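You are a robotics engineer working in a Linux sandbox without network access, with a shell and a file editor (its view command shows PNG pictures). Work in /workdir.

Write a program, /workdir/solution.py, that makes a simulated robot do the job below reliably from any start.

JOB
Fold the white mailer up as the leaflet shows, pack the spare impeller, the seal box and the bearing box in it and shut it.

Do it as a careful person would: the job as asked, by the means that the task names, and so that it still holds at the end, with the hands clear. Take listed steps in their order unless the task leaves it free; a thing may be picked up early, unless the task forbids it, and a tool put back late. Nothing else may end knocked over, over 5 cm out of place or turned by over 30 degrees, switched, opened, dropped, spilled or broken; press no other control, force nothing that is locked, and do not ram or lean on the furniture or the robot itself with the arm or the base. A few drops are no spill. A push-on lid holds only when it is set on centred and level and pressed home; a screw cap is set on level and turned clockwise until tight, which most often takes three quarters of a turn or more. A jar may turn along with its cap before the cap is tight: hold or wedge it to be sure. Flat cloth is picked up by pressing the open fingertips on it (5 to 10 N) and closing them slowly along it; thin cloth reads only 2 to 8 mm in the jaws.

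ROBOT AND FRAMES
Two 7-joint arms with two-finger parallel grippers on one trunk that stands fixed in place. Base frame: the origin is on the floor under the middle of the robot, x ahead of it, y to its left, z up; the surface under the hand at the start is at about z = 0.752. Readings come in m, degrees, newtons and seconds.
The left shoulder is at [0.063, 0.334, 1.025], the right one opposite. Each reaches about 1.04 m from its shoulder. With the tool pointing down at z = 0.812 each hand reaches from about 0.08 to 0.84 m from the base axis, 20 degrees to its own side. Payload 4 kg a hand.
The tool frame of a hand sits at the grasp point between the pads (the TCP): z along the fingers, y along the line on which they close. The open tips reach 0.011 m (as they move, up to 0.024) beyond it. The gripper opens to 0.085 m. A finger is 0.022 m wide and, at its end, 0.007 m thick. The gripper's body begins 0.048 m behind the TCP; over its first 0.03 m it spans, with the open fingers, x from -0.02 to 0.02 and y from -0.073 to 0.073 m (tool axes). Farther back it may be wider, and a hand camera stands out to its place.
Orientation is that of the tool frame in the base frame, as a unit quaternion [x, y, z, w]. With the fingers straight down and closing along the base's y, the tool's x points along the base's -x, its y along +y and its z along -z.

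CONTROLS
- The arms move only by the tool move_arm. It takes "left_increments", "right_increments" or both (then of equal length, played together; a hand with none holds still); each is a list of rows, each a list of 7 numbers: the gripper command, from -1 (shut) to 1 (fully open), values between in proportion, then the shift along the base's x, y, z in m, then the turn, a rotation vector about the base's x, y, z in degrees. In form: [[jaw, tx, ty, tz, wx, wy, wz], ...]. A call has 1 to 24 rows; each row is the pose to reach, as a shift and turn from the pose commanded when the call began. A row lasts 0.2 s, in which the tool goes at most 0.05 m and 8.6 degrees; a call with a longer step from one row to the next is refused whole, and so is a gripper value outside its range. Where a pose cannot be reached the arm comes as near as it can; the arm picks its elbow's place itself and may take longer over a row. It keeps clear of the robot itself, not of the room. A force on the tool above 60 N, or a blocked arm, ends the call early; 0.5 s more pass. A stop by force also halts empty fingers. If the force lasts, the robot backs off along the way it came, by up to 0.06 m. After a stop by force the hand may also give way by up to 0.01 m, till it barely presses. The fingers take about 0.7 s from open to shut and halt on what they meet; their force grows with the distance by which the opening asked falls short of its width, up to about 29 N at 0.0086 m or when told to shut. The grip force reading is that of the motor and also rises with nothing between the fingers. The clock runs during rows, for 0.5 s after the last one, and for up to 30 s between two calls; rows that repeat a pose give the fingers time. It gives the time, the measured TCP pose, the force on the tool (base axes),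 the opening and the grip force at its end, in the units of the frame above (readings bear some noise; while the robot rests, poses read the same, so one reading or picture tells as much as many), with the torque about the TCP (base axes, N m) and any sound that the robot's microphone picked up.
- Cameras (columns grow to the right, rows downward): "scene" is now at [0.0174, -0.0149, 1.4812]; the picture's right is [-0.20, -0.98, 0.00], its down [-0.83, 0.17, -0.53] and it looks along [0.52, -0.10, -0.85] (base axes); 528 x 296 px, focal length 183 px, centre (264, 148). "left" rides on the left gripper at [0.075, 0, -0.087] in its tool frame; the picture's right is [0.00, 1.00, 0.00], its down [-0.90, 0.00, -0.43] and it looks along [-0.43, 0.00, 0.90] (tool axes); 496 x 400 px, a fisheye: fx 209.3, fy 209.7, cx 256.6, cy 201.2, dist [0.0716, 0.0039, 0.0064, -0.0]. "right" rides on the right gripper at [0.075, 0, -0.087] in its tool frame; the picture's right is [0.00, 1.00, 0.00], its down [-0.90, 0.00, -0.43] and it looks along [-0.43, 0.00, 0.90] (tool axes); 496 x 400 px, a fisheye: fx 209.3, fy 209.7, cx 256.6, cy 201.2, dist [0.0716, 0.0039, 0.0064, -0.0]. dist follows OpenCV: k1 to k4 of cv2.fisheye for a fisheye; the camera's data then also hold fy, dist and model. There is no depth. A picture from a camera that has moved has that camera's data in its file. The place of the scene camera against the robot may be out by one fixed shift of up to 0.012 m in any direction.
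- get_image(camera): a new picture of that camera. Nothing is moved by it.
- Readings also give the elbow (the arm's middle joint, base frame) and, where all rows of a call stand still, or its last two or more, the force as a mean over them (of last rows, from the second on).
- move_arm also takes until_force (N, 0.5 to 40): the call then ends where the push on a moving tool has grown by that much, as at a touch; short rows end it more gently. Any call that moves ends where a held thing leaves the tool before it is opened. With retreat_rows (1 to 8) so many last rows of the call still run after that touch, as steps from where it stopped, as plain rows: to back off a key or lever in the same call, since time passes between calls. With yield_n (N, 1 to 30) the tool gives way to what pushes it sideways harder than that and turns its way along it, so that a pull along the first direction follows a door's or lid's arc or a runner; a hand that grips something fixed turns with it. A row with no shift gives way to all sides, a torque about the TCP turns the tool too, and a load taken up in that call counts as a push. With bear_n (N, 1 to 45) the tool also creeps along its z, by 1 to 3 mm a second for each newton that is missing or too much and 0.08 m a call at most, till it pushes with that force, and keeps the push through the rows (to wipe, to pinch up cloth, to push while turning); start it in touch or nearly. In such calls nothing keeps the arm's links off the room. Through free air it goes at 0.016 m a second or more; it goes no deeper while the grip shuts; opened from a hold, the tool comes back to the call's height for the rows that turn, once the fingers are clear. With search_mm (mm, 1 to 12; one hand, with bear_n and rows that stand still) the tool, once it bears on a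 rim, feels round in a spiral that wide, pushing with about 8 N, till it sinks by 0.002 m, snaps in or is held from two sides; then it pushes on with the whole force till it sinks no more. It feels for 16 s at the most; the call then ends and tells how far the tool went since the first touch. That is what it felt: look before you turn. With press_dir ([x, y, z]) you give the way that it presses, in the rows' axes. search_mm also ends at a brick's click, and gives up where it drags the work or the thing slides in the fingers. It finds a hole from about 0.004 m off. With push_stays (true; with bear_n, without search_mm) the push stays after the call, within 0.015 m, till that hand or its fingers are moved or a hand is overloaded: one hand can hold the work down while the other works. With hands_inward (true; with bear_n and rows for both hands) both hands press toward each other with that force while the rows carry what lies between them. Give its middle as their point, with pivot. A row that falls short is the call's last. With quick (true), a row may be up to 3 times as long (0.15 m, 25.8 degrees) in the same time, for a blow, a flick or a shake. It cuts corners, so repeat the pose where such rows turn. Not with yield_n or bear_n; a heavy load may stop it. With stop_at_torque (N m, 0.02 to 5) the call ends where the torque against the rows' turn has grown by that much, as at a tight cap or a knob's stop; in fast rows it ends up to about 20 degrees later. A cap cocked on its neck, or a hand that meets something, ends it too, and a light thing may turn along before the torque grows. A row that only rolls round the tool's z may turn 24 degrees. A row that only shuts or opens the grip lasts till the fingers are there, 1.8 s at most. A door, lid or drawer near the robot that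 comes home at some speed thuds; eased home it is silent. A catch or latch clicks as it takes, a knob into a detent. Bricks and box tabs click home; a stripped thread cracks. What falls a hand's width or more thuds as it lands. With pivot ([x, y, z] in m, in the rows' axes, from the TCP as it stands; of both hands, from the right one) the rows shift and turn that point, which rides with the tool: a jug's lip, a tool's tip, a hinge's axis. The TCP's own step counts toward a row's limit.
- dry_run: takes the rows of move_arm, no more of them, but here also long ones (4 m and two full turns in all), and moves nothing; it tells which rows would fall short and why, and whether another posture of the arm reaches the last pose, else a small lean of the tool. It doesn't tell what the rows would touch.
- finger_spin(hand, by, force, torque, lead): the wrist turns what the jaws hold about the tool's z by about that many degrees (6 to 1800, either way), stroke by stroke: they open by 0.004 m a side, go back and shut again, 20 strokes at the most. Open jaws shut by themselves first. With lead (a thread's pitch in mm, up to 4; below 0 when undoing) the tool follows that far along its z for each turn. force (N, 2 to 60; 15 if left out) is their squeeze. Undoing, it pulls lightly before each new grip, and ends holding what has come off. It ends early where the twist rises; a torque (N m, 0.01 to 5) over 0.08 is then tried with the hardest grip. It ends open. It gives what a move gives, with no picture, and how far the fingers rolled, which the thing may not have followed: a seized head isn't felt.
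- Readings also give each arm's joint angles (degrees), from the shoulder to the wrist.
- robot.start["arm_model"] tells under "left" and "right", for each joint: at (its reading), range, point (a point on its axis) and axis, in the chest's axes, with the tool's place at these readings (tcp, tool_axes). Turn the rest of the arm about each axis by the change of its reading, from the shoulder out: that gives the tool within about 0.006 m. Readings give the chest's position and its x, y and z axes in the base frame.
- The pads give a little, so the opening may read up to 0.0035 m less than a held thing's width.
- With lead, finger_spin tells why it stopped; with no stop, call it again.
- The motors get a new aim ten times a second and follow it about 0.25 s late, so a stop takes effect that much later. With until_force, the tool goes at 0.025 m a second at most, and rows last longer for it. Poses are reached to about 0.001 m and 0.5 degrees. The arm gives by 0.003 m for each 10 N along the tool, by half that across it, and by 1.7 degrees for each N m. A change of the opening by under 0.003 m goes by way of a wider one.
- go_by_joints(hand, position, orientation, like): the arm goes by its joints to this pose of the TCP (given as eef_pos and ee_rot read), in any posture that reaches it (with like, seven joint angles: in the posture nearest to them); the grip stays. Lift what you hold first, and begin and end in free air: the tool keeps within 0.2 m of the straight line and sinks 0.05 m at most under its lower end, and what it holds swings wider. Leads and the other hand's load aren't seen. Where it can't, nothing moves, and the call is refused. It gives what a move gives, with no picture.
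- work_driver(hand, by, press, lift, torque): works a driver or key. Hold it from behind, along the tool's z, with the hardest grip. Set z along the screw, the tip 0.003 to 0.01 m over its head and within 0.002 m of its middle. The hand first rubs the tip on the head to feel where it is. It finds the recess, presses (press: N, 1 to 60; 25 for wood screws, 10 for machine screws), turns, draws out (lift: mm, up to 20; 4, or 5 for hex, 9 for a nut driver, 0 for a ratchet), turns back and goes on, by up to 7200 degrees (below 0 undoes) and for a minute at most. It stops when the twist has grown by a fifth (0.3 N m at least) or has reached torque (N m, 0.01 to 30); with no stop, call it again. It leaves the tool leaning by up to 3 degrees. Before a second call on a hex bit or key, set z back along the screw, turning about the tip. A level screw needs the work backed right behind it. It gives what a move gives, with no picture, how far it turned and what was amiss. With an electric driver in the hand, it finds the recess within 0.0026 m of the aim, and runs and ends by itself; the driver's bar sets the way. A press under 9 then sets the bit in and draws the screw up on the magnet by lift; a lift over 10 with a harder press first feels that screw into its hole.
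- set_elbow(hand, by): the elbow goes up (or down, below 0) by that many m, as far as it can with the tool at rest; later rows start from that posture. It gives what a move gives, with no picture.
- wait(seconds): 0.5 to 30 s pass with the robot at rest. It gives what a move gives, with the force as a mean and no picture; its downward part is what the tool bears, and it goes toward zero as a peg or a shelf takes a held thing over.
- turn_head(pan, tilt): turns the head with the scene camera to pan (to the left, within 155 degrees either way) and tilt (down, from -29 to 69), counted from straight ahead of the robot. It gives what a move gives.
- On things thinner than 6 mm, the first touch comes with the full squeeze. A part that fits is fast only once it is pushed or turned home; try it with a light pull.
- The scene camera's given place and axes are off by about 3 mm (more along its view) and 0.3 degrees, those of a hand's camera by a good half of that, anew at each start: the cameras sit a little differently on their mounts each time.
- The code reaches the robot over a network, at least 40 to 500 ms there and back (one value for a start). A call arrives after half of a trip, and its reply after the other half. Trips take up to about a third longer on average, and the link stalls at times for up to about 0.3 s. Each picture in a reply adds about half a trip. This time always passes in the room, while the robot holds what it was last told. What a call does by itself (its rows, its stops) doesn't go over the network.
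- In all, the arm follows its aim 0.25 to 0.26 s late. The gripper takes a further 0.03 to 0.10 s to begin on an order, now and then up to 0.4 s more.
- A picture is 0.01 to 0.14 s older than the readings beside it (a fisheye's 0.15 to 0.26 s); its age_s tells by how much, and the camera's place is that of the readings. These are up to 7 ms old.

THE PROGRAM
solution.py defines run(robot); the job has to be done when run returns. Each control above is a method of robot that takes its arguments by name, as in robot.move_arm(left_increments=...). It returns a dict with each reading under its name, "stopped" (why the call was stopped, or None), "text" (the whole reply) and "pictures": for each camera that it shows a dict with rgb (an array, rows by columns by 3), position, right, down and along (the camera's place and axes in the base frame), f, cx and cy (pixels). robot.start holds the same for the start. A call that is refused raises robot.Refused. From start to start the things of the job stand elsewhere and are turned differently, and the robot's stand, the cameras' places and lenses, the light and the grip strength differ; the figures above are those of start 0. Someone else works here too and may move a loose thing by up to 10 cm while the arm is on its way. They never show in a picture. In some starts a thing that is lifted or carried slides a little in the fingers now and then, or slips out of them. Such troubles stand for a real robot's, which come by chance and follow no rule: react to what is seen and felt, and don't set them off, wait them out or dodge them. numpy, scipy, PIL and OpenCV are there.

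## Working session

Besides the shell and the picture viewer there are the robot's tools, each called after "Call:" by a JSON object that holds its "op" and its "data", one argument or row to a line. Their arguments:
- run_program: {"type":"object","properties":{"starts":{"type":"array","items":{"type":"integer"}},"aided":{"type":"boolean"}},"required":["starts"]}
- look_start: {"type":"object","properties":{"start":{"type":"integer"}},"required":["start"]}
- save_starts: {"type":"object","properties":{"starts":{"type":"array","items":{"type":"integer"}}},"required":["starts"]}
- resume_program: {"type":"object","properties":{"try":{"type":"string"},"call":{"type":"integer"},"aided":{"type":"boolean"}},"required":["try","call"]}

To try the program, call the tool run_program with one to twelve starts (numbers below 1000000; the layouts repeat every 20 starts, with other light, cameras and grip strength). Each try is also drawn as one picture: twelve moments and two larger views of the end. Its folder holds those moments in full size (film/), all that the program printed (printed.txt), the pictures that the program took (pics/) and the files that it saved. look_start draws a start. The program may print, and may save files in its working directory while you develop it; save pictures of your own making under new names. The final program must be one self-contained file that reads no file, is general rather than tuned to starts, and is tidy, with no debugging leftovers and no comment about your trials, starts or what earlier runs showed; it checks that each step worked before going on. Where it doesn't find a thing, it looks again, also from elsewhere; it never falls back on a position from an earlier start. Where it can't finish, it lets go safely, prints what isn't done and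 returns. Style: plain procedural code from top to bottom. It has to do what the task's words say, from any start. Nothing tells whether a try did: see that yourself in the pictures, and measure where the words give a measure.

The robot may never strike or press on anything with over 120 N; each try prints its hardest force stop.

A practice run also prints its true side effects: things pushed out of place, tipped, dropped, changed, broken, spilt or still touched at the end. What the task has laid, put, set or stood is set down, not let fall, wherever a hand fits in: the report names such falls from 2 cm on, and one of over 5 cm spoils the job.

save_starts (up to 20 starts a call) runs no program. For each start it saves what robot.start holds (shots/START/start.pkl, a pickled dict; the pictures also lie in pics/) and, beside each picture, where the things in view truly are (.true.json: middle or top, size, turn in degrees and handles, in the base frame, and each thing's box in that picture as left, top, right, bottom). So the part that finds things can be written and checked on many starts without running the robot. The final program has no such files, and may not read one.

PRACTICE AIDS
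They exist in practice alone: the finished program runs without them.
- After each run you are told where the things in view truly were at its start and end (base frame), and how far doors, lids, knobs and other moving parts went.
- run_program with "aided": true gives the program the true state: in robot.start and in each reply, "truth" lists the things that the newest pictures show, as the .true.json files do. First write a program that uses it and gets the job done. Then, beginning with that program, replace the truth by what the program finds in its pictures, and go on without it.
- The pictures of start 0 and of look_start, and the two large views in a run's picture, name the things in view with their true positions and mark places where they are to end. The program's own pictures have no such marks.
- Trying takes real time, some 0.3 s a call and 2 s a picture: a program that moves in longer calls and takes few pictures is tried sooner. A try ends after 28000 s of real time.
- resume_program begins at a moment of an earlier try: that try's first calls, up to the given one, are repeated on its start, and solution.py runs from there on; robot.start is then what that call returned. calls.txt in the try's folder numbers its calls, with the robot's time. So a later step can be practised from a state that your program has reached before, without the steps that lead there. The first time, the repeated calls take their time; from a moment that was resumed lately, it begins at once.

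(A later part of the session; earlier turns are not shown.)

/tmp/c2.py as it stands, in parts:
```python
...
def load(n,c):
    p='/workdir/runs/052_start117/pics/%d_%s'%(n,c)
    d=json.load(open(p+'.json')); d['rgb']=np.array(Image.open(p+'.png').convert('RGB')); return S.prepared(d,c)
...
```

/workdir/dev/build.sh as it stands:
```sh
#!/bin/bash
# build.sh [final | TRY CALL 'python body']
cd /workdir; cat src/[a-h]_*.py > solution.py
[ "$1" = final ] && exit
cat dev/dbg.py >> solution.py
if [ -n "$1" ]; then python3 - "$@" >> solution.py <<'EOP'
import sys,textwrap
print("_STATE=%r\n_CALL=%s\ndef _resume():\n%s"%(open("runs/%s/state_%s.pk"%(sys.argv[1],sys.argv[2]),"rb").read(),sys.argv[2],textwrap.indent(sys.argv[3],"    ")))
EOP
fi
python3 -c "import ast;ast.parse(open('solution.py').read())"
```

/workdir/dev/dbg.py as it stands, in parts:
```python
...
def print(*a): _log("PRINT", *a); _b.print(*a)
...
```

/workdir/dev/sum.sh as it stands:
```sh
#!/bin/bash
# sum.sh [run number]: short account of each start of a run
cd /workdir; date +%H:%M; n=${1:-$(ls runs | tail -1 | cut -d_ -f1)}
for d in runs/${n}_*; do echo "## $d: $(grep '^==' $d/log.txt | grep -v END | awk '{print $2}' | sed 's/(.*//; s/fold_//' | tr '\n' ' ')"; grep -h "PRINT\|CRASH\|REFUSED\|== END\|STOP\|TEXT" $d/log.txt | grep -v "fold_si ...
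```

```bash
cd /workdir && python3 - <<'EOF'
import json,glob
for s in range(20):
    f=glob.glob(f'shots/{s}/pics/*scene*.true.json')+glob.glob(f'shots/{s}/*scene*.true.json')
    d=json.load(open(f[0]))
    d=d if isinstance(d,list) else d.get('things',d)
    print(s,[ (t['name'][:4],t['centre'][:2],t['yaw']) for t in d if t['name'] in('white mailer','seal box','bearing box','spare impeller')])
EOF
```

```text
0 [('whit', [0.416, -0.087], -97.0), ('spar', [0.565, 0.207], -132.0), ('seal', [0.512, -0.355], 89.0), ('bear', [0.373, -0.45], 63.0)]
1 [('whit', [0.539, 0.052], -72.0), ('spar', [0.495, 0.339], 151.0), ('seal', [0.755, -0.086], -175.0), ('bear', [0.498, -0.179], -31.0)]
2 [('whit', [0.362, -0.067], -66.0), ('spar', [0.325, 0.27], 41.0), ('seal', [0.332, -0.424], 99.0), ('bear', [0.429, -0.382], 76.0)]
3 [('whit', [0.528, 0.012], -63.0), ('spar', [0.566, 0.364], 151.0), ('seal', [0.543, -0.288], 159.0), ('bear', [0.456, -0.238], 144.0)]
4 [('whit', [0.562, 0.16], -21.0), ('spar', [0.534, 0.51], 127.0), ('seal', [0.481, -0.08], 17.0), ('bear', [0.47, -0.339], -28.0)]
5 [('whit', [0.42, -0.129], -58.0), ('spar', [0.445, 0.202], -105.0), ('seal', [0.374, -0.418], 137.0), ('bear', [0.517, -0.461], 147.0)]
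6 [('whit', [0.564, -0.017], 110.0), ('spar', [0.407, 0.263], -16.0), ('seal', [0.532, -0.24], -73.0), ('bear', [0.368, -0.459], -179.0)]
7 [('whit', [0.448, 0.058], -119.0), ('spar', [0.394, 0.364], -167.0), ('seal', [0.401, -0.405], -67.0), ('bear', [0.473, -0.311], 95.0)]
8 [('whit', [0.5, 0.117], -143.0), ('spar', [0.524, 0.335], 160.0), ('seal', [0.558, -0.285], -109.0), ('bear', [0.481, -0.222], 122.0)]
9 [('whit', [0.511, -0.027], -113.0), ('spar', [0.512, 0.314], 11.0), ('seal', [0.674, -0.404], 154.0), ('bear', [0.405, -0.321], 145.0)]
10 [('whit', [0.38, 0.057], -81.0), ('spar', [0.453, 0.419], 121.0), ('seal', [0.3, -0.147], -68.0), ('bear', [0.473, -0.325], 37.0)]
11 [('whit', [0.48, 0.093], -85.0), ('spar', [0.386, 0.295], 116.0), ('seal', [0.481, -0.277], -112.0), ('bear', [0.672, -0.181], 63.0)]
12 [('whit', [0.571, -0.079], -115.0), ('spar', [0.501, 0.196], -3.0), ('seal', [0.603, -0.322], -113.0), ('bear', [0.692, -0.365], -114.0)]
13 [('whit', [0.544, -0.064], -83.0), ('spar', [0.631, 0.398], -8.0), ('seal', [0.749, -0.306], -163.0), ('bear', [0.477, -0.266], -71.0)]
14 [('whit', [0.436, -0.028], -81.0), ('spar', [0.352, 0.368], 37.0), ('seal', [0.596, -0.29], -121.0), ('bear', [0.35, -0.283], 121.0)]
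15 [('whit', [0.465, 0.067], -59.0), ('spar', [0.418, 0.339], -18.0), ('seal', [0.494, -0.325], 54.0), ('bear', [0.435, -0.219], -146.0)]
16 [('whit', [0.38, -0.139], -89.0), ('spar', [0.522, 0.282], -109.0), ('seal', [0.483, -0.567], 126.0), ('bear', [0.51, -0.374], 4.0)]
17 [('whit', [0.559, -0.032], -120.0), ('spar', [0.512, 0.337], -50.0), ('seal', [0.563, -0.266], -25.0), ('bear', [0.612, -0.338], 88.0)]
18 [('whit', [0.478, -0.096], -60.0), ('spar', [0.404, 0.302], 168.0), ('seal', [0.456, -0.386], 143.0), ('bear', [0.37, -0.273], 36.0)]
19 [('whit', [0.544, 0.091], -72.0), ('spar', [0.502, 0.395], -73.0), ('seal', [0.477, -0.303], 53.0), ('bear', [0.504, -0.16], -177.0)]
```

```bash
cd /workdir && cp solution.py dev/final_v4.py && dev/build.sh && cat >> solution.py <<'EOF'
_n = dict(pick=0, down=0)
_sp = sight_part
def sight_part(name, *a):
    d = _sp(name, *a)
    if _sys._getframe(1).f_code.co_name == "pick":
        _n["pick"] += 1
        if _n["pick"] == 1: return 99
    return d
_ta = tips_at
def tips_at(hand):
    f = _sys._getframe(1)
    if f.f_code.co_name == "<genexpr>" and f.f_back.f_code.co_name == "slide_blank":
        _n["down"] += 1
        if _n["down"] in (1, 5): return np.array([0, 0, 9.0])
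    return _ta(hand)
def fold_front(): raise SystemError("enough")
EOF
```

```text
(no output)
```

Call:
{"op": "run_program", "data": {
  "starts": [6,4,8],
  "aided": true
}}

```text
start 6: the program ran to its end; ended at 212 s after 142 calls; force stops 0; side effects: none; picture: runs/071_start6/film.png
truly, at the start (base frame, m): white mailer middle [0.564, -0.017, 0.753], turned 110.0 degrees; spare impeller middle [0.407, 0.263, 0.76], turned -16.0 degrees; white mailer inside top [0.56, -0.019, 0.755], turned 110.0 degrees; seal box middle [0.532, -0.24, 0.76], turned -73.0 degrees; bearing box middle [0.368, -0.459, 0.76], turned -179.0 degrees; white mailer right back ear middle [0.443, 0.058, 0.753], turned to 0.0 degrees (shut 90.0, open 0.0); white mailer right wall top middle [0.504, 0.144, 0.753], turned to 0.0 degrees (shut 90.0, open 0.0); white mailer right outer wall middle [0.518, 0.106, 0.753], turned to -0.0 degrees (shut 90.0, open 0.0); white mailer right inner wall middle [0.49, 0.181, 0.753], turned to 0.0 degrees (shut 90.0, open 0.0); white mailer right lid wing middle [0.361, 0.025, 0.753], turned to 0.0 degrees (shut 90.0, open 0.0); white mailer right front ear middle [0.607, 0.119, 0.753], turned to -0.0 degrees (shut 90.0, open 0.0); white mailer back wall middle [0.48, -0.048, 0.753], turned to -0.0 degrees (shut 90.0, open 0.0); white mailer left lid wing middle [0.437, -0.181, 0.753], turned to 0.0 degrees (shut 90.0, open 0.0); white mailer left inner wall middle [0.637, -0.216, 0.753], turned to 0.0 degrees (shut 90.0, open 0.0); white mailer left back ear middle [0.521, -0.153, 0.753], turned to 0.0 degrees (shut 90.0, open 0.0); white mailer left wall top middle [0.623, -0.178, 0.753], turned to 0.0 degrees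 (shut 90.0, open 0.0)
truly, at the end (base frame, m): white mailer middle [0.445, 0.001, 0.754], turned -92.0 degrees; spare impeller middle [0.433, 0.372, 0.76], turned -16.0 degrees; white mailer inside top [0.449, 0.0, 0.755], turned -92.0 degrees; seal box middle [0.584, -0.353, 0.76], turned -73.0 degrees; bearing box middle [0.368, -0.459, 0.76], turned -179.0 degrees; white mailer right inner wall middle [0.436, -0.211, 0.754], turned to 0.0 degrees (shut 90.0, open 0.0); white mailer left inner wall middle [0.453, 0.212, 0.754], turned to 0.0 degrees (shut 90.0, open 0.0); white mailer right wall top middle [0.438, -0.171, 0.754], turned to 0.0 degrees (shut 90.0, open 0.0); white mailer left wall top middle [0.451, 0.172, 0.754], turned to 0.1 degrees (shut 90.0, open 0.0); white mailer right back ear middle [0.528, -0.115, 0.754], turned to 0.0 degrees (shut 90.0, open 0.0); white mailer right outer wall middle [0.439, -0.13, 0.754], turned to 0.0 degrees (shut 90.0, open 0.0); white mailer left back ear middle [0.536, 0.11, 0.754], turned to 0.0 degrees (shut 90.0, open 0.0); white mailer left outer wall middle [0.45, 0.132, 0.754], turned to 0.0 degrees (shut 90.0, open 0.0); white mailer right lid wing middle [0.615, -0.116, 0.754], turned to 0.0 degrees (shut 90.0, open 0.0); white mailer left lid wing middle [0.624, 0.103, 0.754], turned to 0.1 degrees (shut 90.0, open 0.0); white mailer right front ear middle [0.353, -0.109, 0.754], turned to 0.1 degrees (shut 90.0, open 0.0)
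truly, parts that move: white mailer right back ear turns from 90 (shut) to 0 (open) degrees: 0 at the start, 0 to 0.1 on the way, 0 at the end; white mailer right wall top turns from 90 (shut) to 0 (open) degrees: 0 at the start, 0 to 0 on the way, 0 at the end; white mailer right outer wall turns from 90 (shut) to 0 (open) degrees: -0 at the start, -0 to -0 on the way, 0 at the end; white mailer right inner wall turns from 90 (shut) to 0 (open) degrees: 0 at the start, 0 to 0 on the way, 0 at the end; white mailer right lid wing turns from 90 (shut) to 0 (open) degrees: 0 at the start, 0 to 0 on the way, 0 at the end; white mailer right front ear turns from 90 (shut) to 0 (open) degrees: -0 at the start, -0 to 0.1 on the way, 0.1 at the end; white mailer back wall turns from 90 (shut) to 0 (open) degrees: -0 at the start, -0 to -0 on the way, 0 at the end; white mailer left lid wing turns from 90 (shut) to 0 (open) degrees: 0 at the start, 0 to 0.1 on the way, 0.1 at the end
trying again, because the spare impeller has moved
trying again, because a finger did not reach the table
trying again, because a finger did not reach the table

start 4: the program ran to its end; ended at 173 s after 106 calls; force stops 0; side effects: none; picture: runs/071_start4/film.png
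truly, at the start (base frame, m): white mailer middle [0.562, 0.16, 0.753], turned -21.0 degrees; spare impeller middle [0.534, 0.51, 0.76], turned 127.0 degrees; white mailer inside top [0.563, 0.164, 0.755], turned -21.0 degrees; seal box middle [0.481, -0.08, 0.76], turned 17.0 degrees; bearing box middle [0.47, -0.339, 0.76], turned -28.0 degrees; white mailer left lid wing middle [0.524, 0.363, 0.753], turned to 0.0 degrees (shut 90.0, open 0.0); white mailer left back ear middle [0.489, 0.283, 0.753], turned to 0.0 degrees (shut 90.0, open 0.0); white mailer lid middle [0.626, 0.325, 0.753], turned to -0.0 degrees (shut 90.0, open 0.0); white mailer back wall middle [0.594, 0.243, 0.753], turned to -0.0 degrees (shut 90.0, open 0.0); white mailer front wall middle [0.53, 0.078, 0.753], turned to -0.0 degrees (shut 90.0, open 0.0); white mailer tuck flap middle [0.657, 0.403, 0.753], turned to -0.0 degrees (shut 90.0, open 0.0); white mailer left outer wall middle [0.44, 0.208, 0.753], turned to -0.0 degrees (shut 90.0, open 0.0); white mailer left front ear middle [0.425, 0.12, 0.753], turned to -0.0 degrees (shut 90.0, open 0.0); white mailer left wall top middle [0.402, 0.223, 0.753], turned to -0.0 degrees (shut 90.0, open 0.0); white mailer right front ear middle [0.635, 0.038, 0.753], turned to -0.0 degrees (shut 90.0, open 0.0); white mailer left inner wall middle [0.365, 0.237, 0.753], turned to -0.0 degrees (shut 90.0, open 0.0)
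truly, at the end (base frame, m): white mailer middle [0.478, -0.001, 0.754], turned -88.0 degrees; spare impeller middle [0.534, 0.51, 0.76], turned 127.0 degrees; white mailer inside top [0.482, 0.0, 0.755], turned -88.0 degrees; seal box middle [0.624, -0.275, 0.76], turned 17.0 degrees; bearing box middle [0.481, -0.373, 0.76], turned -28.0 degrees; white mailer right inner wall middle [0.484, -0.212, 0.754], turned to 0.0 degrees (shut 90.0, open 0.0); white mailer left inner wall middle [0.472, 0.211, 0.754], turned to 0.0 degrees (shut 90.0, open 0.0); white mailer right wall top middle [0.483, -0.172, 0.754], turned to 0.0 degrees (shut 90.0, open 0.0); white mailer left wall top middle [0.474, 0.171, 0.754], turned to 0.1 degrees (shut 90.0, open 0.0); white mailer left back ear middle [0.563, 0.115, 0.754], turned to 0.1 degrees (shut 90.0, open 0.0); white mailer left outer wall middle [0.475, 0.13, 0.754], turned to -0.0 degrees (shut 90.0, open 0.0); white mailer right back ear middle [0.569, -0.111, 0.754], turned to 0.1 degrees (shut 90.0, open 0.0); white mailer right outer wall middle [0.482, -0.131, 0.754], turned to -0.0 degrees (shut 90.0, open 0.0); white mailer left lid wing middle [0.65, 0.114, 0.754], turned to 0.1 degrees (shut 90.0, open 0.0); white mailer right lid wing middle [0.656, -0.105, 0.754], turned to 0.1 degrees (shut 90.0, open 0.0); white mailer right front ear middle [0.394, -0.116, 0.754], turned to -0.0 degrees (shut 90.0, open 0.0)
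truly, parts that move: white mailer left lid wing turns from 90 (shut) to 0 (open) degrees: 0 at the start, 0 to 0.1 on the way, 0.1 at the end; white mailer left back ear turns from 90 (shut) to 0 (open) degrees: 0 at the start, 0 to 0.1 on the way, 0.1 at the end; white mailer lid turns from 90 (shut) to 0 (open) degrees: -0 at the start, -0 to -0 on the way, -0 at the end; white mailer back wall turns from 90 (shut) to 0 (open) degrees: -0 at the start, -0 to -0 on the way, 0 at the end; white mailer front wall turns from 90 (shut) to 0 (open) degrees: -0 at the start, -0 to -0 on the way, -0 at the end; white mailer tuck flap turns from 90 (shut) to 0 (open) degrees: -0 at the start, -0 to -0 on the way, -0 at the end; white mailer left outer wall turns from 90 (shut) to 0 (open) degrees: -0 at the start, -0 to -0 on the way, -0 at the end; white mailer left front ear turns from 90 (shut) to 0 (open) degrees: -0 at the start, -0 to -0 on the way, 0 at the end
trying again, because the bearing box has moved
trying again, because a finger did not reach the table

start 8: the program ran to its end; ended at 183 s after 105 calls; force stops 0; side effects: none; picture: runs/071_start8/film.png
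truly, at the start (base frame, m): white mailer middle [0.5, 0.117, 0.753], turned -143.0 degrees; spare impeller middle [0.524, 0.335, 0.76], turned 160.0 degrees; white mailer inside top [0.502, 0.114, 0.755], turned -143.0 degrees; seal box middle [0.558, -0.285, 0.76], turned -109.0 degrees; bearing box middle [0.481, -0.222, 0.76], turned 122.0 degrees; white mailer right lid wing middle [0.518, -0.089, 0.753], turned to 0.0 degrees (shut 90.0, open 0.0); white mailer front wall middle [0.446, 0.187, 0.753], turned to -0.0 degrees (shut 90.0, open 0.0); white mailer left front ear middle [0.537, 0.255, 0.753], turned to -0.0 degrees (shut 90.0, open 0.0); white mailer left outer wall middle [0.604, 0.196, 0.753], turned to -0.0 degrees (shut 90.0, open 0.0); white mailer left wall top middle [0.637, 0.22, 0.753], turned to 0.0 degrees (shut 90.0, open 0.0); white mailer right back ear middle [0.463, -0.021, 0.753], turned to 0.0 degrees (shut 90.0, open 0.0); white mailer tuck flap middle [0.657, -0.091, 0.753], turned to -0.0 degrees (shut 90.0, open 0.0); white mailer back wall middle [0.554, 0.046, 0.753], turned to -0.0 degrees (shut 90.0, open 0.0); white mailer left back ear middle [0.643, 0.115, 0.753], turned to 0.0 degrees (shut 90.0, open 0.0); white mailer right front ear middle [0.357, 0.118, 0.753], turned to -0.0 degrees (shut 90.0, open 0.0); white mailer left inner wall middle [0.669, 0.245, 0.753], turned to 0.0 degrees (shut 90.0, open 0.0)
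truly, at the end (base frame, m): white mailer middle [0.426, 0.0, 0.754], turned -92.0 degrees; spare impeller middle [0.512, 0.381, 0.76], turned 161.0 degrees; white mailer inside top [0.43, 0.0, 0.755], turned -92.0 degrees; seal box middle [0.558, -0.285, 0.76], turned -109.0 degrees; bearing box middle [0.468, -0.36, 0.76], turned 122.0 degrees; white mailer left inner wall middle [0.433, 0.211, 0.754], turned to 0.0 degrees (shut 90.0, open 0.0); white mailer right inner wall middle [0.418, -0.212, 0.754], turned to 0.0 degrees (shut 90.0, open 0.0); white mailer left wall top middle [0.432, 0.172, 0.754], turned to 0.0 degrees (shut 90.0, open 0.0); white mailer right wall top middle [0.42, -0.172, 0.754], turned to 0.0 degrees (shut 90.0, open 0.0); white mailer left back ear middle [0.517, 0.109, 0.754], turned to 0.1 degrees (shut 90.0, open 0.0); white mailer left outer wall middle [0.43, 0.131, 0.754], turned to 0.0 degrees (shut 90.0, open 0.0); white mailer right back ear middle [0.509, -0.116, 0.754], turned to 0.0 degrees (shut 90.0, open 0.0); white mailer right outer wall middle [0.421, -0.131, 0.754], turned to 0.0 degrees (shut 90.0, open 0.0); white mailer left lid wing middle [0.605, 0.103, 0.754], turned to 0.1 degrees (shut 90.0, open 0.0); white mailer right lid wing middle [0.597, -0.116, 0.754], turned to 0.1 degrees (shut 90.0, open 0.0); white mailer left front ear middle [0.342, 0.116, 0.754], turned to 0.0 degrees (shut 90.0, open 0.0)
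truly, parts that move: white mailer right lid wing turns from 90 (shut) to 0 (open) degrees: 0 at the start, 0 to 0.1 on the way, 0.1 at the end; white mailer front wall turns from 90 (shut) to 0 (open) degrees: -0 at the start, -0 to -0 on the way, -0 at the end; white mailer left front ear turns from 90 (shut) to 0 (open) degrees: -0 at the start, -0 to -0 on the way, 0 at the end; white mailer left outer wall turns from 90 (shut) to 0 (open) degrees: -0 at the start, -0 to -0 on the way, 0 at the end; white mailer left wall top turns from 90 (shut) to 0 (open) degrees: 0 at the start, 0 to 0 on the way, 0 at the end; white mailer right back ear turns from 90 (shut) to 0 (open) degrees: 0 at the start, 0 to 0 on the way, 0 at the end; white mailer tuck flap turns from 90 (shut) to 0 (open) degrees: -0 at the start, -0 to -0 on the way, -0 at the end; white mailer back wall turns from 90 (shut) to 0 (open) degrees: -0 at the start, -0 to -0 on the way, 0 at the end
trying again, because the spare impeller has moved
trying again, because a finger did not reach the table
```

```bash
cd /workdir && dev/sum.sh; dev/build.sh final
```

```text
03:14
## runs/071_start4: survey lay_out park carry_aside withdraw lay_out park carry_aside park carry_aside slide_blank withdraw lay_out slide_blank 
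PRINT trying again, because the bearing box has moved
PRINT trying again, because a finger did not reach the table
CRASH run:1694 | run:1607 | do_job:1578 | fold:1521 | fold_front:1716 SystemError('enough')
== END 
## runs/071_start6: survey lay_out park carry_aside withdraw lay_out park carry_aside park carry_aside slide_blank withdraw lay_out slide_blank slide_blank withdraw lay_out slide_blank 
PRINT trying again, because the spare impeller has moved
PRINT trying again, because a finger did not reach the table
PRINT trying again, because a finger did not reach the table
CRASH run:1694 | run:1607 | do_job:1578 | fold:1521 | fold_front:1716 SystemError('enough')
== END 
## runs/071_start8: survey lay_out park carry_aside withdraw lay_out park carry_aside park carry_aside slide_blank withdraw lay_out slide_blank 
PRINT trying again, because the spare impeller has moved
PRINT trying again, because a finger did not reach the table
CRASH run:1694 | run:1607 | do_job:1578 | fold:1521 | fold_front:1716 SystemError('enough')
== END 
```

```bash
cd /workdir && cmp solution.py dev/final_v4.py && echo same
```

```text
same
```

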